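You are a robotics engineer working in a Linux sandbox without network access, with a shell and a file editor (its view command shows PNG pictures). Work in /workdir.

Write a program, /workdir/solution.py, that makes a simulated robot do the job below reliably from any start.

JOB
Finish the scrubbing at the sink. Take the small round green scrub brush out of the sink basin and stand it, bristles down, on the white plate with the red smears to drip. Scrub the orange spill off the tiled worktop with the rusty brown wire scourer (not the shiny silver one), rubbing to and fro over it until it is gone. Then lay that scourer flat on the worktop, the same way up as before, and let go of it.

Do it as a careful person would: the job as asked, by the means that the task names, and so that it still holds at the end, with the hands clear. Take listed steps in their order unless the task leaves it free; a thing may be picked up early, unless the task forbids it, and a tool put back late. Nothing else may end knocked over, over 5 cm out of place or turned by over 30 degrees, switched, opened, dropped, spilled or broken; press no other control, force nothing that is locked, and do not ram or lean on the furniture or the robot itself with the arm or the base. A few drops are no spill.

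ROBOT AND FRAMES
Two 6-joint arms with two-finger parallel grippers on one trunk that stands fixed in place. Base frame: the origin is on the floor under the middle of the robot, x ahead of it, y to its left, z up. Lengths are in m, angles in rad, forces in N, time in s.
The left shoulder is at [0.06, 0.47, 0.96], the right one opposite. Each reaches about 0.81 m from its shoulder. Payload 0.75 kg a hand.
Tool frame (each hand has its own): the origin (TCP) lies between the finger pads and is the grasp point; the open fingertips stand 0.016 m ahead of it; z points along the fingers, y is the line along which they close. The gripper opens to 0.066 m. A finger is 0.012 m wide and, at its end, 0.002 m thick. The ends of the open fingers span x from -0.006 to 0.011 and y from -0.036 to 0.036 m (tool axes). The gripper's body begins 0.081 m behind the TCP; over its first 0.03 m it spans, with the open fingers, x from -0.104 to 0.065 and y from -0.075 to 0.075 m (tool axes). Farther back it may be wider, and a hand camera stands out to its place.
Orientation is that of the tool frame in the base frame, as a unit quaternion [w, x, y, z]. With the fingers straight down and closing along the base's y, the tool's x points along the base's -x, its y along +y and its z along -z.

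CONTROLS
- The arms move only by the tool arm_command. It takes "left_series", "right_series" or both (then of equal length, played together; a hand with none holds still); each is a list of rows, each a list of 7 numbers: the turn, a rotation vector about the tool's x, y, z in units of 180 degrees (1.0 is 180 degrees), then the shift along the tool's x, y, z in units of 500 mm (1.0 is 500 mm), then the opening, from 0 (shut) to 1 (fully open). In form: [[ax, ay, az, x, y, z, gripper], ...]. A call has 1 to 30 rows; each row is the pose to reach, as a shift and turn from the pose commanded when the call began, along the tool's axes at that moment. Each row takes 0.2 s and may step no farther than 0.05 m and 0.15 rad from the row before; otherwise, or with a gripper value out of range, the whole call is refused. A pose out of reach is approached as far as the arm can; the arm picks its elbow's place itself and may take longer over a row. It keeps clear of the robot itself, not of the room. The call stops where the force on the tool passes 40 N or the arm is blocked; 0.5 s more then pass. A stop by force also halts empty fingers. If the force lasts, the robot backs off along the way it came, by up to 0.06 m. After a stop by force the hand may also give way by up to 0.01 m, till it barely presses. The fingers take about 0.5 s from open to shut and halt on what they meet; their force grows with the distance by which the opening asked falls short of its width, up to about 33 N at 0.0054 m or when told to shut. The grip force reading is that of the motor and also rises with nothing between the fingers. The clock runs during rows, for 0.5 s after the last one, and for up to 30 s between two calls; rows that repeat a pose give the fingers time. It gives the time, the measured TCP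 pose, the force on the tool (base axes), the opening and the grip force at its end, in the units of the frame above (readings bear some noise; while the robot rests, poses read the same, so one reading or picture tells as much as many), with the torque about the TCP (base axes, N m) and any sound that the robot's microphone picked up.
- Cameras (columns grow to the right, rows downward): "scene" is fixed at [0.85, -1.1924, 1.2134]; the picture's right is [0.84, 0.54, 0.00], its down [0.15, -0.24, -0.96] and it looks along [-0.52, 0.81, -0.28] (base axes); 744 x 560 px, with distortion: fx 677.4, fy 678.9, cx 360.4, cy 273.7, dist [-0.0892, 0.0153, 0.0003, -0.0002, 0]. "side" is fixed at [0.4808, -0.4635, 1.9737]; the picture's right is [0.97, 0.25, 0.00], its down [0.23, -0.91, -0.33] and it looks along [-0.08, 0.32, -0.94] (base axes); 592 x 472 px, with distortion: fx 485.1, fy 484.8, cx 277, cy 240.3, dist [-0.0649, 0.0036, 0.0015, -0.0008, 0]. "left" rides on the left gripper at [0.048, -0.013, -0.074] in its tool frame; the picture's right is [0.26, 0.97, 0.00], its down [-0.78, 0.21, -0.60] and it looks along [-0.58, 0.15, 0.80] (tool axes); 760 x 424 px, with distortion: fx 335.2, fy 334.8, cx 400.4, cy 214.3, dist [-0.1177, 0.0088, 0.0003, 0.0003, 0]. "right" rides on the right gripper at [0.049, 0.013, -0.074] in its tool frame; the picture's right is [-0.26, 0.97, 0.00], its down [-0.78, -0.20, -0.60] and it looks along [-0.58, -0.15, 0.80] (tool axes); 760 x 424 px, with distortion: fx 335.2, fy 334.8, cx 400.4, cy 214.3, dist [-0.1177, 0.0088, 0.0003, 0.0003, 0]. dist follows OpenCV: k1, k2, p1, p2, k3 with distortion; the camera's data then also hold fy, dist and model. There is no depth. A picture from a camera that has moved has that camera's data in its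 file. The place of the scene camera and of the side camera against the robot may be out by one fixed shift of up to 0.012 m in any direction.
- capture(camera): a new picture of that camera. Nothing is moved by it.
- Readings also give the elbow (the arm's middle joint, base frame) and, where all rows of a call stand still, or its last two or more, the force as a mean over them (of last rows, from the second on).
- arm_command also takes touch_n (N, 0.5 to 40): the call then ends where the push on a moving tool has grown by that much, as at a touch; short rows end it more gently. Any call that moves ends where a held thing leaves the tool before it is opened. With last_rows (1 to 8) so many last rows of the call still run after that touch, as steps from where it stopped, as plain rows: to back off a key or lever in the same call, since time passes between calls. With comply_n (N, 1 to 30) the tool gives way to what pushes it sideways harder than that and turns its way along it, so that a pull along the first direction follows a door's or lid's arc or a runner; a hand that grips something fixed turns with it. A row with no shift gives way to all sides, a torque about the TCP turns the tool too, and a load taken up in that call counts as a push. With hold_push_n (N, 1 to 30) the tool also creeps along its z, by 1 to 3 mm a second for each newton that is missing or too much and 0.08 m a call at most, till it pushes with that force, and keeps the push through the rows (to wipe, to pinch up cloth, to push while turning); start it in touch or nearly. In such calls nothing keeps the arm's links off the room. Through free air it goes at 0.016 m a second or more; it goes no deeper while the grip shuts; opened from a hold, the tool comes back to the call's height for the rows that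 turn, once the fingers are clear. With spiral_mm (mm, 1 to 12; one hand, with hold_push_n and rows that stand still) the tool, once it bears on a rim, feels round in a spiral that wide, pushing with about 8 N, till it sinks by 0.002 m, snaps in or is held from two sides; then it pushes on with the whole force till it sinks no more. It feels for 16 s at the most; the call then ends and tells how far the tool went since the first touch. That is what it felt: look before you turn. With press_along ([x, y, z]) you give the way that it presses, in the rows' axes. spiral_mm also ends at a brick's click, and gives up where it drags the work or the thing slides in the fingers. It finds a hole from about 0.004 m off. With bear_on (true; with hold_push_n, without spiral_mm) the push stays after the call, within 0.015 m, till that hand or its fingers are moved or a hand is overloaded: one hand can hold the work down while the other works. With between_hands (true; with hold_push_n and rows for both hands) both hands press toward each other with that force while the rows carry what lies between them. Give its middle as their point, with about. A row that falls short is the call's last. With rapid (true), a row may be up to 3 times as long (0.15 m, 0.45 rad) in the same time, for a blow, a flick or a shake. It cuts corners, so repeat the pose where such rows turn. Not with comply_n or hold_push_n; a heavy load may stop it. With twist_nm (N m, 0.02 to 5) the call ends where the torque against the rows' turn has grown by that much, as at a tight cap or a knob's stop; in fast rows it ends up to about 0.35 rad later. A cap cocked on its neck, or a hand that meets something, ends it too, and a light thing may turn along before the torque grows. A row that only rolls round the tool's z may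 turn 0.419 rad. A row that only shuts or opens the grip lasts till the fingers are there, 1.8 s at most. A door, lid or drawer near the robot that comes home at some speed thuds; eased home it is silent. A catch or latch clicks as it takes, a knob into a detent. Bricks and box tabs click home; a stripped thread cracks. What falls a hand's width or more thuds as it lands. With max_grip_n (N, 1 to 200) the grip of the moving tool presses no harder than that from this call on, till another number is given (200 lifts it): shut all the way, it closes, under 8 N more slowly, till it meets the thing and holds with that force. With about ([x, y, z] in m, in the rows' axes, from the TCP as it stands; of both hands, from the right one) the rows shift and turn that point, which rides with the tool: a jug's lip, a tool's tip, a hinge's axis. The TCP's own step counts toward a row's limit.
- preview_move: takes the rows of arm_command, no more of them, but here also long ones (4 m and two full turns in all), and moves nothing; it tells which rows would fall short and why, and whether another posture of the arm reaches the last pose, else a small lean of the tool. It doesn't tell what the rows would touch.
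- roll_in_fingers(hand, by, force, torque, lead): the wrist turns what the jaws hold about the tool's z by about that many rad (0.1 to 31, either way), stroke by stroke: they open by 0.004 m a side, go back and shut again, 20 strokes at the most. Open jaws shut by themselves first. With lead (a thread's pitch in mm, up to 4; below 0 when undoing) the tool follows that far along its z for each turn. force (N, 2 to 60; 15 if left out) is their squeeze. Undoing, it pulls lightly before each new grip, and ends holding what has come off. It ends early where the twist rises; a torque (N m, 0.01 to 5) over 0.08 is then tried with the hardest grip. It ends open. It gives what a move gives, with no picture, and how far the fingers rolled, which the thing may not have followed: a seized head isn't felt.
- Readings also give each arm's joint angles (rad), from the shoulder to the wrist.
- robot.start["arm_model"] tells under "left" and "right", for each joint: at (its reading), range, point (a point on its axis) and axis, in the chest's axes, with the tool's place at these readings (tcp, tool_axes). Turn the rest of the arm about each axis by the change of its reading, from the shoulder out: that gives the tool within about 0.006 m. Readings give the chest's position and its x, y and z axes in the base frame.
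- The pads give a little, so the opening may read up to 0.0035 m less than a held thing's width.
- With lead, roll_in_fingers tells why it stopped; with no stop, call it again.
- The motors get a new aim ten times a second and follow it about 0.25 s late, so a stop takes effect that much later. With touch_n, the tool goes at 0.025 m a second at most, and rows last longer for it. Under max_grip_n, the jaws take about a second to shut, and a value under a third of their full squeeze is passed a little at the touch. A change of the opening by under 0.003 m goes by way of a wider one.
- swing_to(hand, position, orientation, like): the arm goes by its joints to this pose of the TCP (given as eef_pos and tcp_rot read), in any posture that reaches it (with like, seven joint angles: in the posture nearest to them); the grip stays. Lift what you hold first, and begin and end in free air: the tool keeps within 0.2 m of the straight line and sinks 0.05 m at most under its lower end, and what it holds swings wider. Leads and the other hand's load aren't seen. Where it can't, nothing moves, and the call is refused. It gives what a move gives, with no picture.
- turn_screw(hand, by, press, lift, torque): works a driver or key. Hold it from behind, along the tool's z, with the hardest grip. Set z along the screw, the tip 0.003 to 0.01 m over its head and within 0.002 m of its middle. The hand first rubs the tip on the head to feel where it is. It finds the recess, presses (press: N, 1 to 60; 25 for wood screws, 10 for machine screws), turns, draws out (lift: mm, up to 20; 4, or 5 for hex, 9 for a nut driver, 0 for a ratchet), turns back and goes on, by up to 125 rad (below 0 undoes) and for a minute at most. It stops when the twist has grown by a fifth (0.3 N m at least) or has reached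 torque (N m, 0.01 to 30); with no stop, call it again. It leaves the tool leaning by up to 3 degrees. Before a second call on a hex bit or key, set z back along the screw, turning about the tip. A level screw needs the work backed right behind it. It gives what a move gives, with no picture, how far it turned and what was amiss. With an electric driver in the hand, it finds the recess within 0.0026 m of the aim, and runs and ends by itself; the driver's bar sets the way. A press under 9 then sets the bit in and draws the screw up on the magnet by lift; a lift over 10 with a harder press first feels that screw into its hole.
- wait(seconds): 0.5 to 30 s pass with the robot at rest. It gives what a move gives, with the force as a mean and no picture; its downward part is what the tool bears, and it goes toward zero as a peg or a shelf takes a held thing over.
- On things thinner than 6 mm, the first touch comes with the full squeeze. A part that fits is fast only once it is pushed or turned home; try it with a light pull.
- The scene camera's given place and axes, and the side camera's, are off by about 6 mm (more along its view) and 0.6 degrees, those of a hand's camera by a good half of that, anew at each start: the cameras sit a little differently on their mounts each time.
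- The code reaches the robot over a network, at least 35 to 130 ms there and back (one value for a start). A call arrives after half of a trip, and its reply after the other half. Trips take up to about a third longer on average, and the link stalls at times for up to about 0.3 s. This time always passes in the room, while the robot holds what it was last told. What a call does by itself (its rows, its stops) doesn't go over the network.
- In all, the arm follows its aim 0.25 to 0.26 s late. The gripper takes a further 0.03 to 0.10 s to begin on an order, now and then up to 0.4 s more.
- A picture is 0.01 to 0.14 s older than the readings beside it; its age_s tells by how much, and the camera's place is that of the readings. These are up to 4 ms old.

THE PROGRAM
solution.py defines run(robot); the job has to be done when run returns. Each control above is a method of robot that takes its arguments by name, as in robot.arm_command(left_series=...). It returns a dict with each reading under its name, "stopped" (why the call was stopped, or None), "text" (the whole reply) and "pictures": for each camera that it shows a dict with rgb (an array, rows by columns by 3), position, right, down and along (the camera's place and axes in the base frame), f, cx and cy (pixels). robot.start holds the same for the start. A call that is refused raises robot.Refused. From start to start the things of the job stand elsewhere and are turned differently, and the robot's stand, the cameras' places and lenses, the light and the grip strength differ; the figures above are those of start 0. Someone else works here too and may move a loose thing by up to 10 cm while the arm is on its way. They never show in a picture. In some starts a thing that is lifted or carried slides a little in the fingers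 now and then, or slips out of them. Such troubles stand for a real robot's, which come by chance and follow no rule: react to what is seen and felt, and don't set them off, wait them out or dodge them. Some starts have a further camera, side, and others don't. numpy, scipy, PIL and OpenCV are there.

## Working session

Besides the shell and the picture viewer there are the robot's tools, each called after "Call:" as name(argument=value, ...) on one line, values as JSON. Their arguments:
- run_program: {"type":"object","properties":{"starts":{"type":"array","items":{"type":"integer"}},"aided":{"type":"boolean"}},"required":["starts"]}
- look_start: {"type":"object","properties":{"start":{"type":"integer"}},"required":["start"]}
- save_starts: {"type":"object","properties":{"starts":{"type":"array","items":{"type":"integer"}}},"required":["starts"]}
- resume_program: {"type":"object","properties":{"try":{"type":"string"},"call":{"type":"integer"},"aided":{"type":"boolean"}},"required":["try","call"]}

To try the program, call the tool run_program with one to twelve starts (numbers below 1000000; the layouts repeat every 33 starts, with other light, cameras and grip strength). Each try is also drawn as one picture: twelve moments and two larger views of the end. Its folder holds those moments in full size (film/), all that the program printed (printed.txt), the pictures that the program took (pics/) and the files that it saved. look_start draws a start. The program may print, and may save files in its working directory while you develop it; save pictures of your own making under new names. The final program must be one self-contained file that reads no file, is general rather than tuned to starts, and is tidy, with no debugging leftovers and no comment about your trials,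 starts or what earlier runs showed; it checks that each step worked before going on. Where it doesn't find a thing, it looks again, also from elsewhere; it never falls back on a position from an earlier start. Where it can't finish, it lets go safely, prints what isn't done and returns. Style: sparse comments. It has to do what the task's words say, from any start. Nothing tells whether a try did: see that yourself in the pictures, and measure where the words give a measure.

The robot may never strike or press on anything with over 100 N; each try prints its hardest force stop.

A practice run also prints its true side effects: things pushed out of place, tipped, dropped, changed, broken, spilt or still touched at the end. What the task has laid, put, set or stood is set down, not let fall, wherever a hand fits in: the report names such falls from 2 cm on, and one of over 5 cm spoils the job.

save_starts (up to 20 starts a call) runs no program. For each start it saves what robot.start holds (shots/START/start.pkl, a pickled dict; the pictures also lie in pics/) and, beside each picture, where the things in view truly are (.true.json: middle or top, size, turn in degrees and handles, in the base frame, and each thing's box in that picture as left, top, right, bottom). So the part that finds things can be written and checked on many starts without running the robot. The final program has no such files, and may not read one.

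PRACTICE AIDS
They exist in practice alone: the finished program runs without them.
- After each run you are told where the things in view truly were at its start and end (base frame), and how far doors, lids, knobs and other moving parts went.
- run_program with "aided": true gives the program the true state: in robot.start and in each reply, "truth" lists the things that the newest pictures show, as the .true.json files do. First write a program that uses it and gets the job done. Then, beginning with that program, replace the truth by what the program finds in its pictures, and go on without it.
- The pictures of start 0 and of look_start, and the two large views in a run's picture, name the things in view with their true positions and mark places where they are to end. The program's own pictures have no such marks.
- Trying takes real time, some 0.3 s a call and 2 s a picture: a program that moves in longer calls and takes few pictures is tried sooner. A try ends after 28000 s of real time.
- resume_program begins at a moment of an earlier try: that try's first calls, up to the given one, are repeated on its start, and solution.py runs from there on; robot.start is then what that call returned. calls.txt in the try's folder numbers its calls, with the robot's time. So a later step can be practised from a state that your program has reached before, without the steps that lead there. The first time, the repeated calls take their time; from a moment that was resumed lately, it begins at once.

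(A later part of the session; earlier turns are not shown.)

```bash
cd /workdir; cat src/00_head.py src/40_plan.py src/90_run.py
```

```text
"""Stand the scrub brush on the plate, scrub the spill away and lay the scourer down."""
import contextlib
import itertools
import re

import cv2
import numpy as np
from scipy.optimize import least_squares
from scipy.spatial import KDTree
from scipy.spatial.transform import Rotation

UP = np.array([0.0, 0.0, 1.0])
FINGERS_DOWN = np.diag([-1.0, 1.0, -1.0])

# The robot.
UPPER_ARM, FOREARM, HAND = 0.306, 0.3, 0.2
WRIST_REACH, LOWEST_ELBOW = 0.59, 0.045
SHOULDER_DRAG = 0.026
FULL_OPENING = 0.066
OPEN, HERDING, HOLDING, PINNING, DRAGGING, SHUT = 1.0, 0.75, 0.36, 0.33, 0.15, 0.0
GRIP_FORCE = {HOLDING: 14, SHUT: 200}
LEAST_WIDTH = {HOLDING: 0.028, SHUT: 0.045}
FINGERTIP = 0.016
PAD = np.array([0.003, 0.0, 0.0])
TIP = np.array([0.004, 0.0, FINGERTIP])
EYE = np.array([0.0485, -0.013, -0.074])
TIP_CORNERS = np.array([[0.009, -0.0338, FINGERTIP], [0.009, 0.0338, FINGERTIP]])
HAND_SPHERES = np.array(
    [[x, y, -0.096, 0.016] for x in (-0.02, 0.02) for y in (-0.06, 0.0, 0.06)]
    + [[0.0, -0.045, -0.06, 0.022], [0.0, 0.045, -0.06, 0.022], [0.05, 0.0, -0.08, 0.018],
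       [-0.082, 0.0, -0.112, 0.03], [0.0, 0.0, -0.14, 0.03], [0.0, 0.0, -0.2, 0.028]])

CARRY_Z = 0.985
ROAM_Z = 1.02
STOP_TILT, GRIP_TILT, ASIDE_TILT = 0.95, -0.3, -0.45
STEEP_VIEW, SLANTED_VIEW = -0.1, 0.55
STOP_GAP = 0.055
HERDING_LEAD = 0.036
GRIP_LEVEL = 0.0055
PLATE_GAP = 0.024
LEAST_SQUEEZE = 5.0
TIP_DRAG = 0.012
EDGE_MARGIN = 0.028

# The furniture's sizes; those of the sink count from its near left corner.
WORKTOP_Z = 0.903
RIM_Z = 0.915
BASIN_Z = 0.696
BASIN_MIDDLE = np.array([0.24, -0.33])
BASIN_HALF = np.array([0.193, 0.28])
SPOUT = np.array([0.268, -0.335, 1.155])
LEDGE = np.array([0.034, -0.038])
BESIDE_SINK = np.array([0.015, 0.05])
FRONT_EDGE = -0.14
FRONT_STEP = np.array([-0.05, 0.095])

# The things' sizes; outlines are (height, radius).
BRUSH_HALF = np.array([0.0325, 0.029])
BRUSH_HEIGHT, BRUSH_GRIP_HEIGHT = 0.054, 0.028
BRUSH_CAP = [(0.031, 0.985), (0.034, 0.98), (0.038, 0.95), (0.042, 0.895), (0.049, 0.765), (0.0525, 0.62), (0.054, 0.2)]
BRUSH_BAND = [(0.02, 1.0), (0.0308, 1.0)]
PLATE_RADIUS = 0.0993
PLATE_HEIGHT = 0.02
WELL_Z = WORKTOP_Z + 0.005
SCOURER_RADIUS, DENTED_RADIUS = 0.037, 0.033
SCOURER_Z = WORKTOP_Z + 0.0175
SPECK = 0.006 ** 2


class Failed(Exception):
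    """A step could not be done."""


def turn(vector):
    return Rotation.from_rotvec(vector).as_matrix()


def turn_of(matrix):
    return Rotation.from_matrix(matrix).as_rotvec()


def attitude(yaw, tilt=0.0, lean=0.0):
    """Tool axes: fingers down, tilted forward about the closing line, which itself slopes by lean."""
    angles = np.stack(np.broadcast_arrays(yaw, lean, np.negative(tilt)), -1)
    return Rotation.from_euler('ZXY', angles.reshape(-1, 3)).as_matrix().reshape(angles.shape + (3,)) @ FINGERS_DOWN


def at_height(point, z):
    return np.array([point[0], point[1], z])


def unit(vector):
    return vector / np.maximum(np.linalg.norm(vector, axis=-1, keepdims=True), 1e-9)


def heading(angle):
    return np.stack([np.cos(angle), np.sin(angle)], -1)


def level(angle):
    return np.stack([np.cos(angle), np.sin(angle), np.zeros_like(angle)], -1)


def apart(a, b):
    return np.linalg.norm(np.asarray(a)[..., :2] - np.asarray(b)[..., :2], axis=-1)


def box_distance(points, middle, half, radius):
    """Signed distance from a rounded rectangle, negative inside."""
    beyond = np.abs(points[..., :2] - middle) - half + radius
    return np.linalg.norm(np.maximum(beyond, 0), axis=-1) + np.minimum(beyond.max(-1), 0) - radius


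def lathe(outline, count=48):
    ring = heading(np.linspace(0, 2 * np.pi, count, endpoint=False))
    return np.concatenate([np.c_[ring * radius, np.full(count, z)] for z, radius in outline])
class Sink:
    """The sink with its tap and the worktop round it."""

    def __init__(self, corner):
        self.corner = np.array(corner[:2])
        self.spout = SPOUT + at_height(corner, 0)
        self.ledge = at_height(self.corner + LEDGE, RIM_Z)
        self.beside = at_height(self.corner + BESIDE_SINK, WORKTOP_Z)

    def inside(self, points):
        """How far inside the basin's walls."""
        taper = 0.015 * np.clip((RIM_Z - points[..., 2]) / (RIM_Z - BASIN_Z), 0, 1)
        return -box_distance(points, self.corner + BASIN_MIDDLE, BASIN_HALF, 0.06) - taper

    def margin(self, places):
        """How far places on the worktop lie from its front edge and from a strip along the sink."""
        x, y = np.moveaxis(places[..., :2] - self.corner, -1, 0)
        step = np.hypot(np.maximum(x - FRONT_STEP[0], 0), np.maximum(y - FRONT_STEP[1], 0))
        return np.minimum(np.minimum(x - FRONT_EDGE, y - 0.025), step)

    def inland(self, places):
        """The places, moved in from the worktop's edge where needed."""
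        trials = places[:, None] + np.arange(0, 0.1, 0.002)[:, None]
        return trials[np.arange(len(places)), np.argmax(self.margin(trials) > EDGE_MARGIN - 0.006, axis=1)]

    def distance(self, points):
        inside, above = self.inside(points), points[..., 2] - RIM_Z
        walls = np.hypot(np.maximum(inside, 0), np.maximum(above, 0)) + np.minimum(np.maximum(inside, above), 0)
        arch = np.clip(points, self.spout, self.spout + [0.22, 0, 0.2])
        stem = np.clip(points, self.spout + [0.21, -0.12, -0.25], self.spout + [0.22, 0, 0])
        tap = np.minimum(np.linalg.norm(points - arch, axis=-1), np.linalg.norm(points - stem, axis=-1)) - 0.03
        return np.minimum(np.minimum(walls, tap), points[..., 2] - BASIN_Z)


def seat(axes, back=0.0):
    """From the TCP to the middle of the brush in the fingers; a leaning hand takes it less deep."""
    return 0.002 * axes[..., 0] + (back - 0.006 + 0.03 * np.abs(axes[..., 2, 1:2])) * axes[..., 2]


def rightings(brush, axes):
    """The tool's axes, turned so as to stand the brush up; one that is upside down is first laid on its side."""
    if brush.axis[2] < -0.7:
        return [turn(sign * 1.45 * axes[:, 1]) @ axes for sign in (1, -1)]
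    if brush.upright:
        return [axes]
    hinge = unit(np.cross(brush.axis, UP))
    return [turn(hinge * (np.arccos(brush.axis[2]) - short)) @ axes for short in (0.1, 0.3, 0.5)]


def brush_grips(arm, sink, brush):
    """The costs and tool axes of the grips in which the camera sees the cap, best first."""
    swivel, tilt, lean = (np.radians(values.ravel()) for values in np.meshgrid(
        np.arange(-135, 136, 5), np.arange(-45, 56, 5), np.arange(-15, 16, 5)))
    axes = attitude(arm.bearing(brush.middle) + swivel, tilt, lean)
    stations = [brush.middle - seat(axes, back) for back in (0.0, 0.06)]
    gap = np.min([arm.clearance(station, axes, sink.distance) for station in stations], axis=0)
    reached = np.all([arm.reaches(station, axes) for station in stations], axis=0)
    seen = unit(axes @ arm.eye - seat(axes, 0.06)) @ brush.axis > -0.6
    closing = axes[..., 1] @ (turn(UP * brush.yaw) if brush.upright else brush.axes)
    width = 2 * np.linalg.norm(unit(closing[:, :2]) * BRUSH_HALF, axis=1)
    cost = ((width - 2 * BRUSH_HALF[1]) / 0.001 + (np.hypot(lean, closing[:, 2]) / 0.18) ** 2 + (swivel / 1.6) ** 2
            + (np.maximum(0.035 - gap, 0) / 0.011) ** 2 + ((tilt - 0.3) / 0.55) ** 2)
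    square = np.abs(closing[:, 2]) < (0.27 if brush.upright else 0.06)
    picks = np.flatnonzero(reached & seen & square & (gap > -0.002))
    return [(cost[pick], axes[pick]) for pick in picks[np.argsort(cost[picks])]]


def plan_brush_move(arm, sink, brush, goal):
    """The best (cost, tool axes at the brush, at the goal); on the bare worktop it may lie, its cap toward the arm."""
    grip, turns = goal + UP * BRUSH_GRIP_HEIGHT, turn(UP * np.radians(np.arange(0, 360, 5))[:, None])
    grips = brush_grips(arm, sink, brush)
    moves = ((cost, axes, end) for cost, axes in grips for end in rightings(brush, axes))
    lying = [(cost + 60, axes, None) for cost, axes in grips if goal[2] == WORKTOP_Z]
    for cost, axes, end in itertools.chain(moves, lying):
        ends = turns @ (axes if end is None else end)
        usable = (arm.reaches(grip, ends) & arm.reaches(grip + 0.03 * UP, ends)
                  & (arm.clearance(grip, ends, sink.distance) > (0.02 if goal[2] < WORKTOP_Z else 0.0)))
        if usable.any():
            awkward = turns @ brush.axis @ level(arm.bearing(goal)) if end is None else np.abs(arm.swivel(grip, ends))
            return cost, axes, ends[usable][np.argmin(awkward[usable])]
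    return np.inf, None, None


def plan_drag(arm, sink, brush):
    """The tool's axes and its offset from the brush's middle with the fingertips on its top, and the way to drag."""
    swivel, tilt, lean = (values.ravel() for values in np.meshgrid(
        np.arange(-1.6, 1.61, 0.2), np.arange(-0.4, 1.2, 0.01), [-0.3, 0, 0.3]))
    axes = attitude(arm.bearing(brush.middle) + swivel, tilt, lean)
    toward = arm.shoulder if brush.upright else sink.corner + BASIN_MIDDLE - [0.08, 0]
    way = unit(at_height(toward, brush.middle[2]) - brush.middle)
    for short in np.arange(0, 0.022, 0.003):
        offsets = (BRUSH_HEIGHT - BRUSH_GRIP_HEIGHT) * UP + short * way - axes @ TIP_CORNERS.mean(0)
        places = brush.middle + offsets
        usable = arm.reaches(places, axes) & (arm.clearance(places, axes, sink.distance) > 0)
        if brush.floor == BASIN_Z and usable.any():
            best = np.argmin(np.where(usable, np.abs(swivel) + 3 * np.abs(lean) - 0.1 * tilt, np.inf))
            return axes[best], offsets[best], way
    raise Failed('the brush is out of reach')


def plan_meeting(holder, helper, sink, plate, near):
    """A place for the scourer that both hands reach from opposite sides, and the heading from helper to holder."""
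    places = grid(plate - [0.15, 0], 0.3, 0.01, SCOURER_Z).reshape(-1, 3)
    places = places[(sink.margin(places) > 0.05) & (apart(places, plate) > PLATE_RADIUS + 0.055), None]
    swivels = np.arange(-0.6, 0.61, 0.1)
    yaws = helper.bearing(places.T).T + swivels
    stop, aside, back = attitude(yaws, STOP_TILT), attitude(yaws, ASIDE_TILT), level(yaws)
    first, last = (places + along * back - stop @ TIP for along in (-STOP_GAP, 0.015))
    gripped = places + 0.045 * back
    reached = (holder.reaches(gripped + 0.04 * UP, attitude(yaws))
               & holder.reaches(places, attitude(yaws)) & holder.reaches(places - 0.06 * aside[..., 2], aside)
               & helper.reaches(first, stop) & helper.reaches(last, stop))
    stretch = np.linalg.norm(helper.posture(last, stop)[1] - helper.shoulder, axis=-1)
    margin = np.minimum(sink.margin(places), sink.margin(gripped))
    gap = np.minimum(apart(gripped, plate), apart(places - 0.04 * back, plate)) - PLATE_RADIUS
    cost = (apart(places, near) / 0.05 + ((swivels + 0.15 * holder.outward) / 0.5) ** 2
            + (np.maximum(0.08 - margin, 0) / 0.01) ** 2 + (np.maximum(stretch - 0.55, 0) / 0.02) ** 2
            + (np.maximum(0.075 - gap, 0) / 0.01) ** 2)
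    best = np.unravel_index(np.argmin(np.where(reached, cost, np.inf)), cost.shape)
    if not reached[best]:
        raise Failed('there is no place for the scourer that both hands reach')
    return places[best[0], 0], yaws[best]


def plan_push(arms, start, goal, standoff, keep_off, blind=False):
    """The arm, its yaw and the way back from the thing, to push it along with the open fingers."""
    course = np.arctan2(*(start - goal)[1::-1])
    options = []
    for arm, aside, flip in itertools.product(arms, np.arange(-0.7, 0.71, 0.1), (0, np.pi)):
        back, yaw = level(course + aside), course + aside + flip
        ends = [at_height(end, WORKTOP_Z + 0.04) + standoff * back for end in (start, goal)]
        attitudes = [arm.upright(end, yaw) for end in ends]
        if all(arm.reaches(end, axes) for end, axes in zip(ends, attitudes)):
            slope = max(np.hypot(*axes[:2, 2]) for axes in attitudes)
            crowding = sum(max(PLATE_RADIUS + 0.06 - apart(end, place), 0) for end in ends for place in keep_off)
            awkward = abs(arm.swivel(ends[0], attitudes[0])) / 10 if blind else flip
            options.append(((aside / 0.5) ** 2 + awkward + (slope / 0.15) ** 2 + crowding / 0.005, arm, yaw, back))
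    if not options:
        raise Failed('neither hand can get behind the thing')
    return min(options, key=lambda option: option[0])[1:]


def skirt(places, centre, radius):
    """The places, moved out of the circle where needed."""
    return centre + unit(places - centre) * np.maximum(apart(places, centre), radius)[..., None]


def plan_lanes(arm, spill, sink, plates, gap, lead):
    """The TCP's lanes, lead beyond the scourer's: level arcs round the shoulder, then along the plate and the edge."""
    def scourer(places):
        return places - lead * unit(places - arm.shoulder[:2])

    def allowed(places):
        gaps = np.min([apart(scourer(places), plate) for plate in plates], axis=0) - PLATE_RADIUS
        return (sink.margin(places) > EDGE_MARGIN) & (gaps > gap)

    radii, bearing = apart(spill.cells, arm.shoulder) + lead, arm.bearing(spill.middle)
    half = max(np.ptp(radii) / 2, 0.018)
    radii = (radii.min() + radii.max()) / 2 + np.linspace(-half, half, int(half / 0.011) + 2)
    spokes = heading(bearing + np.linspace(0.4, -0.4, 200) * np.sign(bearing - arm.bearing(plates[0])))
    places, cells = spill.points[..., :2], KDTree(spill.cells)
    borders = cv2.findContours(allowed(places).astype(np.uint8), cv2.RETR_LIST, cv2.CHAIN_APPROX_NONE)[0]
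    lines = [arm.shoulder[:2] + radius * spokes for radius in radii]
    for line in lines + [places[border[:, 0, 1], border[:, 0, 0]] for border in borders]:
        line = line[allowed(line) & (cells.query(scourer(line))[0] < 0.028)]
        for lane in np.split(line, 1 + np.flatnonzero(apart(line[1:], line[:-1]) > 0.01)):
            if len(lane) > 8:
                yield lane[np.linspace(0, len(lane) - 1, len(lane) // 12 + 2).astype(int)]


def plan_aside(arm, view, points, sink, plate):
    """A safe place on the worktop where the arm hides the fewest of the points from the other hand's view."""
    def cost(place):
        cover = arm.cover(view, place, attitude(arm.bearing(place)))
        return view.sample(morph(cover, cv2.MORPH_DILATE, 6), points[None]).mean() + 0.1 * apart(place, arm.position)

    places = grid(plate - [0.25, 0], 0.15, 0.015, SCOURER_Z).reshape(-1, 3)
    return min(places[(sink.margin(places) > 0.038) & (apart(places, plate) > PLATE_RADIUS + 0.045)
                      & (apart(places, view.pivot) > 0.16) & arm.reaches(places, attitude(arm.bearing(places.T)))],
               key=cost, default=arm.position)
def run(robot):
    kitchen = Kitchen(robot)
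    undone = 'standing the brush on the plate, scrubbing the spill away'
    try:
        kitchen.survey()
        BrushJob(kitchen).do([])
        undone = 'scrubbing the spill away and laying the scourer flat'
        ScrubJob(kitchen).do()
        undone = 'leaving the brush standing on the plate'
        BrushJob(kitchen).do([at_height(kitchen.plate, WELL_Z + BRUSH_GRIP_HEIGHT)])
    except Failed as trouble:
        print(f'Not done: {undone} ({trouble}).')
    for arm in sorted((kitchen.left, kitchen.right), key=lambda arm: -arm.position[2]):
        try:
            kitchen.park(arm)
        except Failed as trouble:
            print(f'Not done: drawing the {arm.side} hand back ({trouble}).')
```

```bash
cd /workdir; cat src/20_arm.py
```

```text
def find_tip_corners(view, position, axes):
    """Pixels of the open fingertips' corners, or None where they don't stand out."""
    bright = cv2.GaussianBlur(view.rgb.max(-1).astype(np.float32), (0, 0), 0.7)
    corners, half, zoom = [], 36, 3
    for corner in TIP_CORNERS:
        u, v = view.project(position + axes @ (corner - [0.005, 0, 0])).astype(int) - half
        patch = cv2.resize(bright[v:v + 2 * half, u:u + 2 * half], None, fx=zoom, fy=zoom,
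                           interpolation=cv2.INTER_CUBIC)
        dark, light = np.percentile(patch, [3, 70])
        fingers = blobs(patch < dark + 0.4 * (light - dark), 100)
        if light < 1.6 * dark + 15 or not fingers:
            return None
        pixels = (cv2.convexHull(outline_of(fingers[0]))[:, 0] + 0.5) / zoom - 0.5 + [u, v]
        rays = view.rays(pixels) @ axes
        eye = (view.position - position) @ axes
        points = eye + rays * (FINGERTIP - eye[2]) / rays[:, 2:]
        pixel = pixels[np.argmax(points[:, 0] - 0.6 * np.sign(corner[1]) * points[:, 1])]
        if np.abs(pixel - [u + half, v + half]).max() > half - 2:
            return None
        corners.append(pixel)
    return np.array(corners)


def camera_shift(view, position, axes):
    """How far a hand's camera sits from its given place (tool axes), told by the fingertips."""
    corners = find_tip_corners(view, position, axes)
    if corners is None:
        return None
    fit = least_squares(lambda shift: np.r_[
        (view.project(position + (TIP_CORNERS - shift) @ axes.T) - corners).ravel(), shift / 0.004],
        np.zeros(3), x_scale=0.001)
    return fit.x if fit.cost < 12 else None


def finger_mask(view, position, axes, width):
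    """The part of a hand camera's picture that the fingers cover."""
    mask = np.zeros(view.hidden.shape, np.uint8)
    tip = np.array([[0.009, 0.0008, 0.016], [0.009, 0.003, 0.016], [-0.001, 0.003, 0.016], [-0.001, 0.0008, 0.016]])
    root = np.array([[0.019, 0.003, -0.05], [0.027, 0.036, -0.05], [-0.02, 0.036, -0.05], [-0.02, 0.003, -0.05]])
    finger = np.concatenate([tip + (root - tip) * along for along in np.linspace(0, 1.4, 29)])
    for sign in (-1, 1):
        points = (finger + [0, width / 2, 0]) * [1, sign, 1]
        pixels = view.project(position + points @ axes.T)
        cv2.fillConvexPoly(mask, cv2.convexHull(pixels[pixels[:, 0] > -1e3].astype(np.int32)), 1)
    return mask > 0


class Arm:
    """One arm, moved by poses in the base frame."""

    def __init__(self, robot, side):
        self.robot, self.side, self.other = robot, side, None
        self.outward = 1 if side == 'left' else -1
        self.shoulder = np.array(robot.start['arm_model'][side]['point'][1]) + robot.start['chest position']
        self.eye = EYE * [1, self.outward, 1]
        self.opening, self.wedged = OPEN, False
        self.camera_shifts, self.skews = [], []
        self.adopt(robot.start)
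        self.calibrate(View(robot.start['pictures'][side]))

    def adopt(self, reading):
        """At the start and after a stop of either arm, the measured pose is the commanded one."""
        self.reading = reading
        self.aim, self.commanded_axes, self.lift = self.position, self.read_axes, 0.0

    @property
    def position(self):
        return np.array(self.reading[self.side + '_eef_pos'])

    @property
    def read_axes(self):
        return Rotation.from_quat(np.roll(self.reading[self.side + '_tcp_rot'], -1)).as_matrix()

    @property
    def axes(self):
        return turn(self.skew(self.position)) @ self.read_axes

    @property
    def aim_axes(self):
        return turn(self.skew(self.aim)) @ self.commanded_axes

    @property
    def width(self):
        return self.reading[self.side + '_grip_width']

    @property
    def squeeze(self):
        return self.reading[self.side + '_finger_force']

    @property
    def has_lost_hold(self):
        return self.width < LEAST_WIDTH.get(self.opening, 0)

    def bearing(self, point):
        return np.arctan2(point[1] - self.shoulder[1], point[0] - self.shoulder[0])

    def swivel(self, position, axes):
        """The hand's yaw, counted from the arm's own plane."""
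        return np.angle((axes[..., 1, 1] - 1j * axes[..., 0, 1]) / np.exp(1j * self.bearing(position)))

    def skew(self, position):
        """The hand's true turn against its readings, which stays the same in the arm's own plane."""
        roll, pitch, yaw = np.median(self.skews, axis=0) if self.skews else np.zeros(3)
        across = unit(np.cross(UP, position - self.shoulder))
        return roll * np.cross(across, UP) + pitch * across + yaw * UP

    def posture(self, position, axes):
        """Elbow, wrist and whether the pose is well within reach; also for arrays of poses."""
        fingers = unit(axes[..., 2] - np.cross(self.skew(position), axes[..., 2]))
        wrist = position - HAND * fingers
        span = wrist - self.shoulder
        length = np.linalg.norm(span, axis=-1, keepdims=True)
        across = unit(np.cross(UP, span))
        along = (length ** 2 + UPPER_ARM ** 2 - FOREARM ** 2) / (2 * length)
        rise = np.sqrt(np.maximum(UPPER_ARM ** 2 - along ** 2, 0))
        elbow = self.shoulder + (along * span + rise * np.cross(span, across)) / length
        forearm = unit(wrist - elbow)
        bend = np.arccos(np.clip((forearm * fingers).sum(-1), -1, 1))
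        hinge = unit(np.cross(forearm, fingers))
        reached = ((length[..., 0] < WRIST_REACH) & (apart(wrist, self.shoulder) > 0.14)
                   & (elbow[..., 2] > self.shoulder[2] + LOWEST_ELBOW) & (bend > 0.2) & (bend < 2.1)
                   & ((hinge * across).sum(-1) > -0.1) & ((hinge * axes[..., 1]).sum(-1) > -0.8))
        return elbow, wrist, reached

    def reaches(self, position, axes):
        return self.posture(position, axes)[2]

    def upright(self, position, yaw):
        """Tool axes with the fingers as nearly straight down as the reach allows."""
        hinge = np.cross(np.r_[heading(self.bearing(position)), 0], UP)
        axes = turn(hinge * np.arange(0, 0.6, 0.015)[:, None]) @ attitude(yaw)
        reached = self.reaches(position, axes)
        return axes[np.argmax(reached) if reached.any() else -1]

    def clearance(self, position, axes, distance):
        """Least gap between the hand or forearm and the room, whose distance function is given."""
        elbow, wrist, _ = self.posture(position, axes)
        hand = position[..., None, :] + np.einsum('...ij,kj->...ki', axes, HAND_SPHERES[:, :3])
        along = np.linspace(0.05, 1, 14)
        forearm = wrist[..., None, :] + (elbow - wrist)[..., None, :] * along[:, None]
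        return np.minimum((distance(hand) - HAND_SPHERES[:, 3]).min(-1),
                          (distance(forearm) - np.where(along < 0.4, 0.025, 0.017)).min(-1))

    def look(self):
        return self.calibrate(View(self.robot.capture(camera=self.side)['pictures'][self.side]))

    def calibrate(self, view):
        position, axes = self.position, self.read_axes
        wide_open = self.width > FULL_OPENING - 0.0008
        shift = camera_shift(view, position, axes) if wide_open and len(self.camera_shifts) < 7 else None
        if shift is not None:
            self.camera_shifts.append(shift)
        if self.camera_shifts:
            view.position += axes @ np.median(self.camera_shifts, axis=0)
        view.hidden |= finger_mask(view, position, axes, self.width)
        view.pivot, view.slack = position, 0.018 if len(self.skews) > 2 else 0.04
        skew = self.skew(position)
        view.correct(skew)
        rotation = view.square_up() if wide_open and position[2] > CARRY_Z else None
        if rotation is not None:
            self.skews.append((skew + rotation) @ turn(UP * self.bearing(position)))
        view.slack = 0.018
        return view

    def cover(self, view, position, axes):
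        """The part of another camera's picture that this arm and what it holds may hide."""
        elbow, wrist, _ = self.posture(position, axes)
        centres = np.r_[position + HAND_SPHERES[:, :3] @ axes.T, np.linspace(wrist, elbow, 12),
                        [position - 0.035 * axes[:, 2], position + 0.01 * axes[:, 0]]]
        return view.behind(centres, np.r_[HAND_SPHERES[:, 3] + 0.012, np.full(12, 0.03), 0.045, 0.05])

    def lifted(self, position, axes, lift):
        swing = turn(lift * unit(np.cross(position - self.shoulder, UP)))
        return self.shoulder + swing @ (position - self.shoulder), swing @ axes

    def lifts(self, poses):
        """By what angle to lead the shoulder, which drags while it rises."""
        positions, frames = map(np.array, zip((self.aim, self.aim_axes), *poses))
        elbows = self.posture(positions, frames)[0] - self.shoulder
        slopes = np.arctan2(elbows[:, 2], (elbows * level(self.bearing(positions.T))).sum(1))
        lifts = [self.lift]
        for rise in np.diff(slopes):
            lifts.append(np.clip(lifts[-1] + 2 * rise, 0, SHOULDER_DRAG))
        return lifts[1:]

    def play(self, poses, then=None):
        """One row for each pose, then maybe a new opening. Returns why it ended early, or None."""
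        lifts = self.lifts(poses)
        poses = [(position, turn(-self.skew(position)) @ axes) for position, axes in poses]
        origin, frame = self.lifted(self.aim, self.commanded_axes, self.lift)
        orders = [self.lifted(*pose, lift) for pose, lift in zip(poses, lifts)]
        rows = [np.r_[turn_of(frame.T @ axes) / np.pi, (position - origin) @ frame / 0.5, self.opening].tolist()
                for position, axes in orders]
        if then is not None:
            self.opening = rows[-1][-1] = then
        limit = {'max_grip_n': GRIP_FORCE[then]} if then in GRIP_FORCE else {}
        try:
            self.reading = self.other.reading = self.robot.arm_command(**{self.side + '_series': rows}, **limit)
        except self.robot.Refused as refusal:
            raise Failed(f'a move of the {self.side} arm was refused: {refusal}') from refusal
        why = self.reading['stopped'] or ('out of reach' if 'out of reach' in self.reading['text'] else None)
        if why is None:
            (self.aim, self.commanded_axes), self.lift = poses[-1], lifts[-1]
            return None
        if self.reading['stopped']:
            self.other.adopt(self.reading)
        else:
            self.stay()
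        self.adopt(self.reading)
        return why

    def stay(self):
        """Make the measured pose the commanded one, which isn't known after a row has fallen short."""
        position, orientation, angles = (
            self.reading[f'{self.side}_{name}'] for name in ('eef_pos', 'tcp_rot', 'joint angles'))
        with contextlib.suppress(self.robot.Refused):
            self.reading = self.robot.swing_to(hand=self.side, position=position, orientation=orientation, like=angles)

    def poses(self, waypoints, step):
        """Straight lines from the aim through (position, axes) waypoints, kept within the arm's length."""
        poses, start, start_axes = [], self.aim, self.aim_axes
        for position, axes in waypoints:
            rotation = turn_of(axes @ start_axes.T)
            count = int(np.ceil(max(np.linalg.norm(position - start) / step, np.linalg.norm(rotation) / 0.11) - 1e-6))
            for share in np.linspace(0, 1, count + 1)[1:]:
                between, between_axes = start + (position - start) * share, turn(rotation * share) @ start_axes
                span = self.posture(between, between_axes)[1] - self.shoulder
                poses.append((between - unit(span) * max(np.linalg.norm(span) - 0.6, 0), between_axes))
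            start, start_axes = position, axes
        return poses or [(start, start_axes)]

    def through(self, waypoints, step=0.03, then=None):
        """Returns why it ended early, or None. A soft thing may be told lost while it is still held."""
        poses, why = self.poses(waypoints, step), None
        for _ in range(20):
            why = self.play(poses[:30], then if len(poses) <= 30 else None)
            if why is None and len(poses) > 30:
                poses = poses[30:]
            elif why and 'left the tool' in why and self.opening != SHUT and (then or not self.has_lost_hold):
                poses = self.poses(poses[int(re.search(r'\d+', why)[0]) - 1:] or poses[-1:], step)
            else:
                break
        return why

    def move(self, position, axes=None, **options):
        return self.through([(position, self.aim_axes if axes is None else axes)], **options)

    def shift(self, offset, **options):
        return self.move(self.aim + offset, **options)

    def jaws(self, opening):
        return self.move(self.aim, then=opening)

    def settle(self, position, axes, tolerance=0.0015):
        """Bring the measured pose, which the soft joints leave off the aim, to the one asked."""
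        for _ in range(3):
            error = position - self.position
            if np.linalg.norm(error) < tolerance:
                break
            lead = np.clip(self.aim + error - position, [-0.02, -0.02, -0.011], 0.03)
            why = self.move(position + lead, axes @ self.axes.T @ self.aim_axes, step=0.015)
            if why:
                return why
        return None

    def travel(self, position, axes, room, height):
        """Up to the height, across and down; drawn in or straightened where the room or the reach needs it."""
        def above(point, frame):
            frames = frame, attitude(self.bearing(point) + self.swivel(point, frame), 0.1)
            return [(at_height(point[:2] - inward * heading(self.bearing(point)), max(point[2], height)), frame)
                    for frame in frames for inward in (0, 0.04, 0.08, 0.12)]

        def route(first, last):
            yaws = [self.bearing(point) + self.swivel(point, frame) for point, frame in (first, last)]
            unwind = [((first[0] + last[0]) / 2, attitude(np.mean(yaws)))] if np.ptp(yaws) > 2.4 else []
            return [first, *unwind, last, (position, axes)]

        def cost(first, last):
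            places, frames = map(np.array, zip(*self.poses(route(first, last), 0.02)))
            gap = np.minimum(self.clearance(places, frames, room), room(places) - 0.02)
            turning = np.linalg.norm(first[1] - self.aim_axes) + np.linalg.norm(last[1] - axes)
            return ((0.2 + (np.maximum(0.035 - gap, 0) / 0.01) ** 2 + 1.0 * ~self.reaches(places, frames)).sum()
                    + 2 * (turning > 0.01))

        for step in (0.03 if self.opening == OPEN else 0.018, 0.012):
            firsts, lasts = above(self.aim, self.aim_axes), above(position, axes)
            last = min(lasts, key=lambda last: cost(firsts[0], last))
            first = min(firsts, key=lambda first: cost(first, last))
            last = min(lasts, key=lambda last: cost(first, last))
            why = self.through(route(first, last), step)
            if why is None or np.linalg.norm(self.position - position) < 0.02:
                return
            if 'left the tool' in why:
                raise Failed(f'the {self.side} hand lost what it held')
        raise Failed(f'the {self.side} arm stopped on its way: {why}')

    def viewpoint(self, point, distance, room, lowest, slant, best_tilt):
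        """A pose from which the camera sees the point between the fingers, slant off their line."""
        swivel, tilt, scale = (values.ravel() for values in np.meshgrid(
            np.arange(-1.5, 1.51, 0.15), np.arange(-0.6, 0.81, 0.1), np.arange(0.7, 2.01, 0.1)))
        axes = attitude(self.bearing(point) + swivel, tilt)
        sight = axes @ np.r_[-np.sin(slant) * unit(self.eye[:2]), np.cos(slant)]
        position = point - sight * distance * scale[:, None] - axes @ self.eye
        gap = self.clearance(position, axes, room)
        over_rim = point - sight * max(RIM_Z - point[2], 0) / -np.minimum(sight[:, 2:], -0.1)
        if point[2] < WORKTOP_Z - 0.05:
            gap = np.minimum(gap, room(over_rim) + 0.01)
        cost = (swivel ** 2 + ((tilt - best_tilt) / 0.6) ** 2 + (np.log(scale) / 0.3) ** 2
                + (np.maximum(0.05 - gap, 0) / 0.01) ** 2)
        cost[~self.reaches(position, axes) | (position[:, 2] < lowest)] = np.inf
        best = np.argmin(cost)
        if cost[best] > 20:
            raise Failed(f'the {self.side} hand has no view of the place')
        return position[best], axes[best]

    def touch_down(self, expected, way=-UP):
        """Lower the hand till it no longer follows; True if that is near the expected height of the TCP."""
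        missed = 0.0
        while (height := self.position[2]) > expected - 0.02:
            step = np.clip(0.5 * (height - expected), 0.004, 0.02)
            why = self.shift(step * way, step=0.005)
            sunk = height - self.position[2]
            missed = 0.0 if sunk > 0.6 * step else missed + step - sunk
            near = self.position[2] < expected + 0.012
            if why or missed > (0.006 if near else 0.025) or (near and self.reading[self.side + '_force'][2] > 18):
                return near
        return False
```

```bash
cd /workdir; ls runs | tail -14; for s in 208 214; do echo == $s; cat runs/090_start$s/printed.txt; ls runs/090_start$s/pics | grep png | tr '\n' ' '; ls runs/090_start$s; done; cat dev/v.py
```

```text
089_start201
089_start202
090_start203
090_start204
090_start205
090_start206
090_start207
090_start208
090_start209
090_start210
090_start211
090_start212
090_start213
090_start214
== 208
Trying again: the scourer is not firmly in the fingers.
Trying again: the scourer has been moved.
Trying again: the scourer has been moved.
Trying again: the scourer is no longer where it was.
Not done: scrubbing the spill away and laying the scourer flat (the rusty scourer was not found).
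000_left.png 000_right.png 000_scene.png 000_side.png 002_side.png 005_right.png 009_left.png 013_right.png 015_right.png 016_side.png 018_right.png 021_right.png 023_right.png 027_right.png 048_left.png 051_left.png 054_left.png 058_left.png 069_right.png 083_left.png 085_left.png 089_right.png 104_right.png 107_left.png 110_left.png 125_left.png 127_right.png 132_left.png 134_left.png 136_left.png 138_left.png 140_left.png 147_right.png 164_right.png 176_left.png 180_left.png 183_right.png 187_left.png 189_left.png 191_left.png 193_left.png 196_left.png 198_left.png 200_left.png 202_left.png 204_left.png 206_left.png 210_right.png 213_left.png 215_left.png 217_left.png 221_right.png 224_left.png 227_left.png 229_left.png 231_left.png 233_left.png 235_left.png 237_left.png 239_left.png 241_left.png calls.txt
film
film.png
pics
printed.txt
solution.py
== 214
Trying again: the scourer is not firmly in the fingers.
Not done: scrubbing the spill away and laying the scourer flat (the rusty scourer was not found).
000_left.png 000_right.png 000_scene.png 000_side.png 002_side.png 004_right.png 008_left.png 012_right.png 014_right.png 015_side.png 018_right.png 020_right.png 023_right.png 026_right.png 043_left.png 046_left.png 050_left.png 053_left.png 064_right.png 078_left.png 080_left.png 084_right.png 099_right.png 102_left.png 105_left.png 118_left.png 121_right.png 126_left.png 128_left.png 130_left.png 133_left.png 140_right.png 154_right.png 165_left.png 168_left.png 171_left.png 173_left.png 175_left.png 177_left.png 179_left.png 181_left.png 184_left.png calls.txt
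film
film.png
pics
printed.txt
solution.py
import sys,glob
from common import *
fs=[f for n in sys.argv[3:] for f in sorted(glob.glob(f'/workdir/runs/{n}*.png')+glob.glob(f'/workdir/runs/{n}*.jpg'))]
mont([cv2.imread(f)[...,::-1] for f in fs],int(sys.argv[1]),'/workdir/dev/m1.jpg',float(sys.argv[2]),[f.split('start')[1].split('/')[0]+':'+os.path.basename(f)[:-4] for f in fs])
```

```bash
cd /workdir; sed -n '130,170p' runs/090_start214/calls.txt | cut -c1-220; echo; sed -n '140,182p' runs/090_start208/calls.txt | cut -c1-220
```

```text
130 196.8 s arm_command
131 197.8 s arm_command
132 198.6 s arm_command
133 199.9 s arm_command
134 200.7 s arm_command
135 202.6 s arm_command
136 203.4 s arm_command
137 204.9 s arm_command
138 206.6 s arm_command
139 206.7 s capture
140 211.7 s arm_command
141 216.4 s arm_command
142 216.4 s capture
143 218.2 s arm_command
144 218.2 s capture
145 219.8 s arm_command
146 219.8 s capture
147 222.0 s arm_command
148 222.1 s capture
149 224.8 s arm_command
150 224.9 s capture
151 226.8 s arm_command
152 226.9 s capture
153 229.1 s arm_command
154 229.1 s capture
155 231.5 s arm_command
156 231.6 s capture
157 233.9 s arm_command

140 213.3 s arm_command
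141 214.1 s arm_command
142 215.2 s arm_command
143 216.2 s arm_command
144 216.9 s arm_command
145 218.9 s arm_command
146 219.8 s arm_command
147 221.3 s arm_command
148 223.0 s arm_command
149 223.0 s capture
150 227.8 s arm_command
151 232.5 s arm_command
152 232.5 s capture
153 235.2 s arm_command
154 238.6 s arm_command
155 238.7 s capture
156 242.4 s arm_command
157 246.9 s arm_command
158 247.0 s capture
159 249.9 s arm_command
160 249.9 s capture
161 252.2 s arm_command
162 252.3 s capture
163 253.9 s arm_command
164 254.0 s capture
165 255.7 s arm_command
166 255.8 s capture
167 257.9 s arm_command
168 258.0 s capture
169 259.5 s arm_command
170 259.5 s capture
171 262.9 s arm_command
172 262.9 s capture
173 264.4 s arm_command
174 264.5 s capture
175 266.2 s arm_command
176 266.2 s capture
177 268.1 s arm_command
178 271.6 s arm_command
179 271.6 s capture
180 275.2 s arm_command
181 278.2 s arm_command
182 278.3 s capture
```

```bash
cd /workdir/dev; python3 v.py 3 0.7 090_start214/pics/133_left 090_start214/pics/140_right 090_start214/pics/154_right 090_start214/pics/165_left 090_start208/pics/140_left 090_start208/pics/147_right 090_start208/pics/164_right 090_start208/pics/176_left 090_start208/pics/180_left 090_start208/pics/187_left 090_start208/pics/206_left 090_start208/pics/213_left
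```

```text
(no output)
```

View /workdir/dev/m1.jpg

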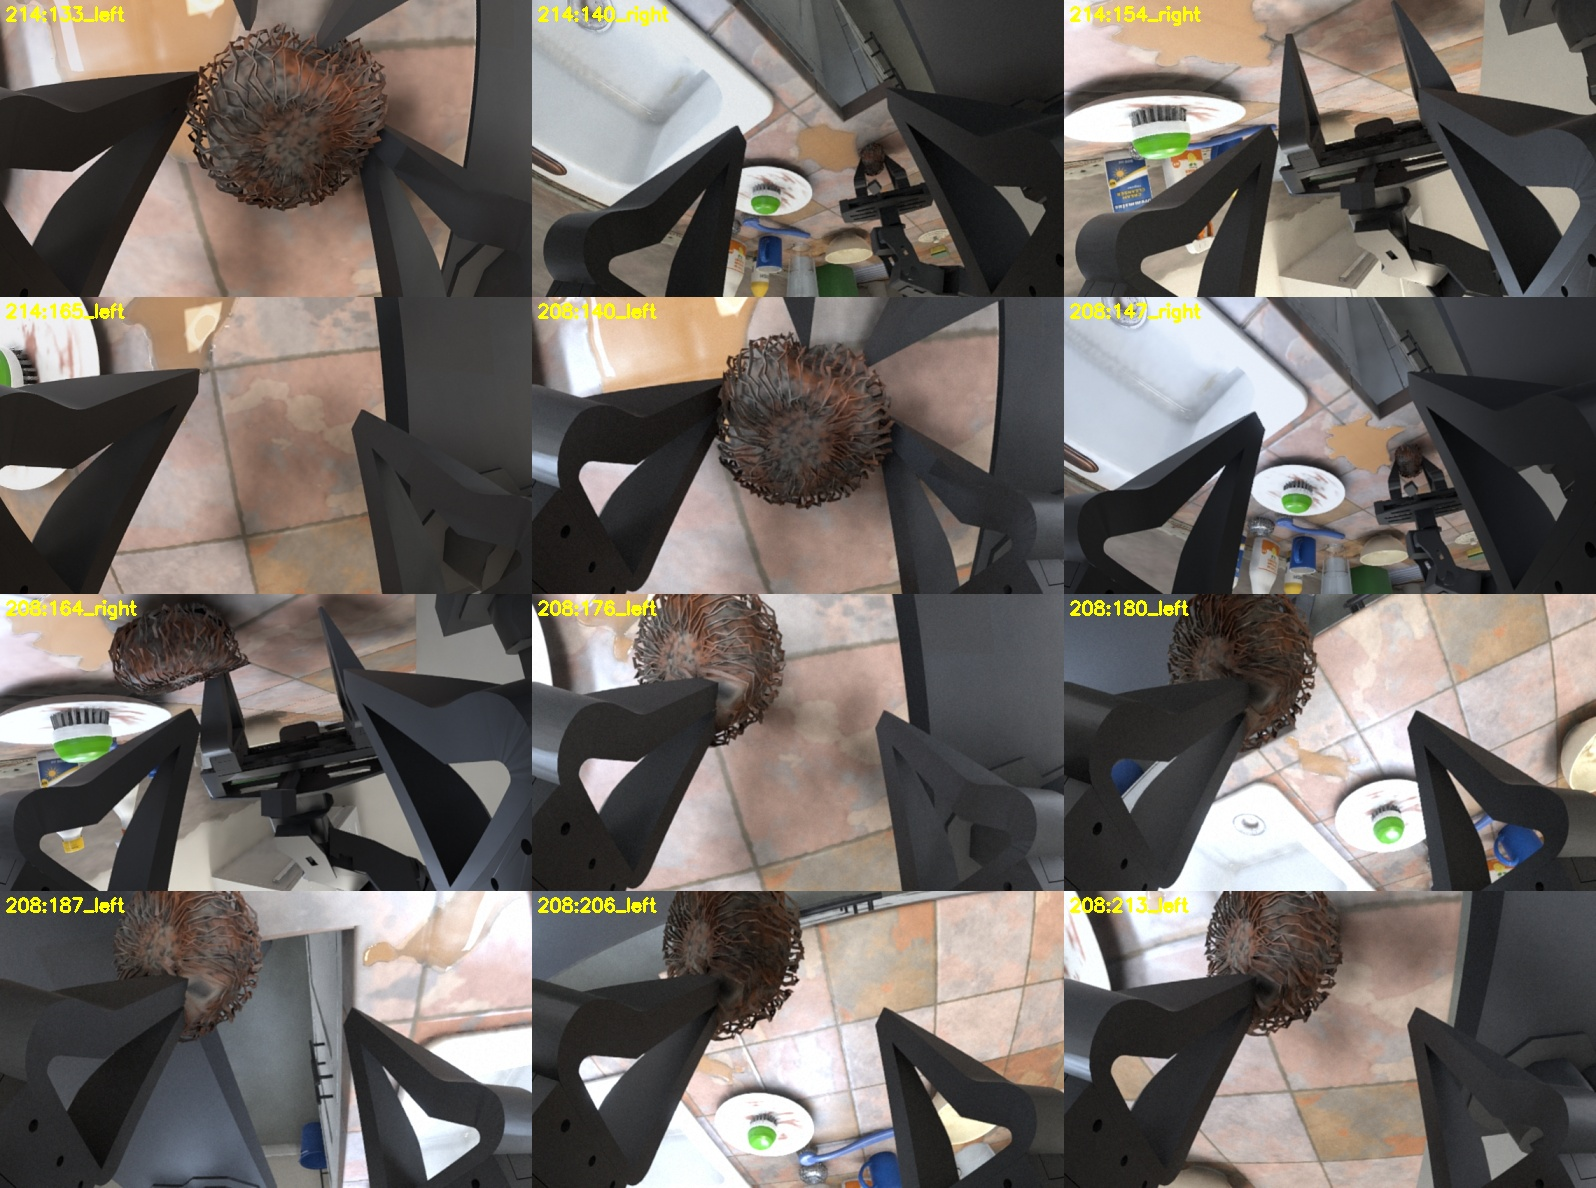

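```bash
cd /workdir; for s in 214 208; do echo == $s; paste <(grep capture runs/090_start$s/calls.txt) <(ls runs/090_start$s/pics | grep png | grep -v '^000') | sed -n '24,36p'; ls runs/090_start$s/film; done; sed -n '104,130p' runs/090_start214/calls.txt | tr '\n' ';'; echo; sed -n '112,140p' runs/090_start208/calls.txt | tr '\n' ';'; cat dev/dbg.py
```

```text
== 214
106 148.6 s capture	126_left.png
108 150.0 s capture	128_left.png
110 151.7 s capture	130_left.png
112 153.1 s capture	133_left.png
118 162.6 s capture	140_right.png
129 195.1 s capture	154_right.png
139 206.7 s capture	165_left.png
142 216.4 s capture	168_left.png
144 218.2 s capture	171_left.png
146 219.8 s capture	173_left.png
148 222.1 s capture	175_left.png
150 224.9 s capture	177_left.png
152 226.9 s capture	179_left.png
00_0s.png
01_23s.png
02_38s.png
03_58s.png
04_76s.png
05_89s.png
06_111s.png
07_126s.png
08_153s.png
09_184s.png
10_207s.png
11_234s.png
== 208
110 152.0 s capture	132_left.png
112 153.4 s capture	134_left.png
114 155.0 s capture	136_left.png
116 156.5 s capture	138_left.png
118 157.5 s capture	140_left.png
124 166.1 s capture	147_right.png
138 210.9 s capture	164_right.png
149 223.0 s capture	176_left.png
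152 232.5 s capture	180_left.png
155 238.7 s capture	183_right.png
158 247.0 s capture	187_left.png
160 249.9 s capture	189_left.png
162 252.3 s capture	191_left.png
00_0s.png
01_20s.png
02_42s.png
03_68s.png
04_85s.png
05_105s.png
06_128s.png
07_151s.png
08_185s.png
09_242s.png
10_286s.png
11_319s.png
104 147.7 s arm_command;105 148.5 s arm_command;106 148.6 s capture;107 149.9 s arm_command;108 150.0 s capture;109 151.6 s arm_command;110 151.7 s capture;111 153.1 s arm_command;112 153.1 s capture;113 155.5 s arm_command;114 156.7 s arm_command;115 158.5 s arm_command;116 159.7 s arm_command;117 162.6 s arm_command;118 162.6 s capture;119 167.5 s arm_command;120 174.1 s arm_command;121 175.0 s arm_command;122 175.8 s arm_command;123 182.4 s arm_command;124 183.8 s arm_command;125 189.1 s arm_command;126 191.0 s arm_command;127 192.6 s arm_command;128 195.1 s arm_command;129 195.1 s capture;130 196.8 s arm_command;
112 153.4 s capture;113 155.0 s arm_command;114 155.0 s capture;115 156.4 s arm_command;116 156.5 s capture;117 157.4 s arm_command;118 157.5 s capture;119 159.5 s arm_command;120 160.6 s arm_command;121 162.5 s arm_command;122 163.6 s arm_command;123 166.1 s arm_command;124 166.1 s capture;125 171.0 s arm_command;126 177.2 s arm_command;127 177.9 s arm_command;128 184.9 s arm_command;129 186.4 s arm_command;130 187.4 s arm_command;131 193.5 s arm_command;132 194.4 s arm_command;133 200.6 s arm_command;134 205.3 s arm_command;135 206.7 s arm_command;136 208.2 s arm_command;137 210.9 s arm_command;138 210.9 s capture;139 212.1 s arm_command;140 213.3 s arm_command;import time as _time, traceback as _tb
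_LOG = []
def _log(*a):
    _LOG.append(' '.join(str(x) for x in a))
    with open('log.txt', 'a') as f: f.write(_LOG[-1] + '\n')
def _fmt(x):
    if isinstance(x, np.ndarray):
        if x.shape == (3, 3):
            y, l, t = np.degrees(Rotation.from_matrix(x @ FINGERS_DOWN).as_euler('ZXY')); return f'<y{y:.0f} t{-t:.0f} l{l:.0f}>'
        return str(np.round(x, 4).tolist()) if x.size < 8 else f'arr{x.shape}'
    if isinstance(x, (float, np.floating)): return f'{x:.4g}'
    if isinstance(x, (tuple, list)): return '(' + ', '.join(_fmt(i) for i in x[:5]) + ')'
    if isinstance(x, Arm): return x.side
    if type(x).__name__ in ('Brush', 'Scourer'): return type(x).__name__ + '{' + ' '.join(k + '=' + _fmt(v) for k, v in vars(x).items() if k not in ('foot',)) + '}'
    if x is None or isinstance(x, (int, str, bool, np.bool_)): return str(x)
    return type(x).__name__
def _trace(owner, name, enter=False):
    f = owner[name] if isinstance(owner, dict) else getattr(owner, name)
    def g(*a, **k):
        if enter: _log('>>', name, *[_fmt(x) for x in a[1:]])
        try: r = f(*a, **k)
        except Failed as e:
            _log('!!', name, e); raise
        if r is not None or not enter: _log('   ==', name, _fmt(r))
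        return r
    if isinstance(owner, dict): owner[name] = g
    else: setattr(owner, name, g)
class _Proxy:
    def __init__(s, r):
        s.r = r; s.start = dict(r.start); s.Refused = r.Refused; s.n = 0
        if s.start['time'] > 0:
            s.start.setdefault('arm_model', {'left': {'point': [[0.06, 0.47, -0.048], [0.06, 0.47, 0.0]]}, 'right': {'point': [[0.06, -0.47, -0.0481], [0.06, -0.47, 0.0]]}})
            s.start['pictures'] = {c: r.capture(camera=c)['pictures'][c] for c in ('left', 'right', 'scene')}
    def __getattr__(s, name):
        def call(**k):
            s.n += 1
            if s.n > 900: raise RuntimeError('too many calls')
            try: r = getattr(s.r, name)(**k)
            except s.Refused as e:
                _log('!! refused', name, e); raise
            if name == 'swing_to': _log(f'#{s.n} swing', k['position'], r[k['hand'] + '_eef_pos'], r['stopped'])
            if 'out of reach' in r.get('text', ''): _log('   --', [l[50:200] for l in r['text'].split('\n') if 'out of reach' in l])
            if name == 'capture':
                _log(f'#{s.n} pic', k['camera'], *[(t['name'][:10], t['centre'], t.get('yaw'), t.get('tilt')) for t in r.get('truth') or [] if 'palm' in t['name'] or 'rusty' in t['name']])
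            return r
        return call
_play = Arm.play
def _lplay(a, poses, then=None):
    o = {} if then is None else {'then': then}
    why = _play(a, poses, then); r = a.reading; h = a.side
    _log(f'#{a.robot.n} {h[0]} n{len(poses)} t{r["time"]}', r[h + '_eef_pos'], _fmt(a.axes), 'lag', ((a.position - poses[-1][0]) * 1000).round(1).tolist(), 'F', r[h + '_force'], 'w', r[h + '_grip_width'], r[h + '_finger_force'], o or '', (why or '')[:200])
    return why
Arm.play = _lplay
_rv = Spill.review
def _review(s, *a):
    r = _rv(s, *a); _log('   == residue', s.dirty.sum(), 'hidden', (s.dirty & ~r).sum(), _fmt(s.cells.mean(0) - s.middle) if s.dirty.any() else ''); return r
Spill.review = _review
for _n in ('find_brush', 'plan_brush_move', 'find_scourer', 'plan_meeting', 'plan_push', 'sight_scourer', 'plan_aside'):
    if _n in globals(): _trace(globals(), _n)
_trace(WhiteEdge, 'locate')
_si = Spill.__init__
def _sp(s, *a):
    _si(s, *a); _log('   == spill', _fmt(s.middle), 'contrast %.2f' % s.contrast, len(s.cells), s.whole)
Spill.__init__ = _sp
for _c in [c for c in list(globals().values()) if isinstance(c, type) and c.__name__ in ('Job', 'Kitchen', 'BrushJob', 'ScrubJob')]:
    for _n, _f in list(vars(_c).items()):
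        if callable(_f) and not _n.startswith('_') and _n not in ('room', 'other', 'fixed_views', 'nearer', 'distance', 'hints', 'check_hold', 'make_way', 'watch', 'skim', 'take_to', 'back_off', 'hover', 'look_out', 'course', 'peek', 'rise', 'floor_under', 'glimpses'): _trace(_c, _n, True)
_run = run
def run(robot):
    t0 = _time.time()
    try: _run(_Proxy(robot))
    except Exception:
        _log(_tb.format_exc()); print(_tb.format_exc()[-500:] if "Failed" not in _tb.format_exc()[-150:] else "")
    print('real %.0f s;' % (_time.time() - t0), 'failures:', sorted({l.split(' ', 2)[2] for l in _LOG if l.startswith('!!')}))
```

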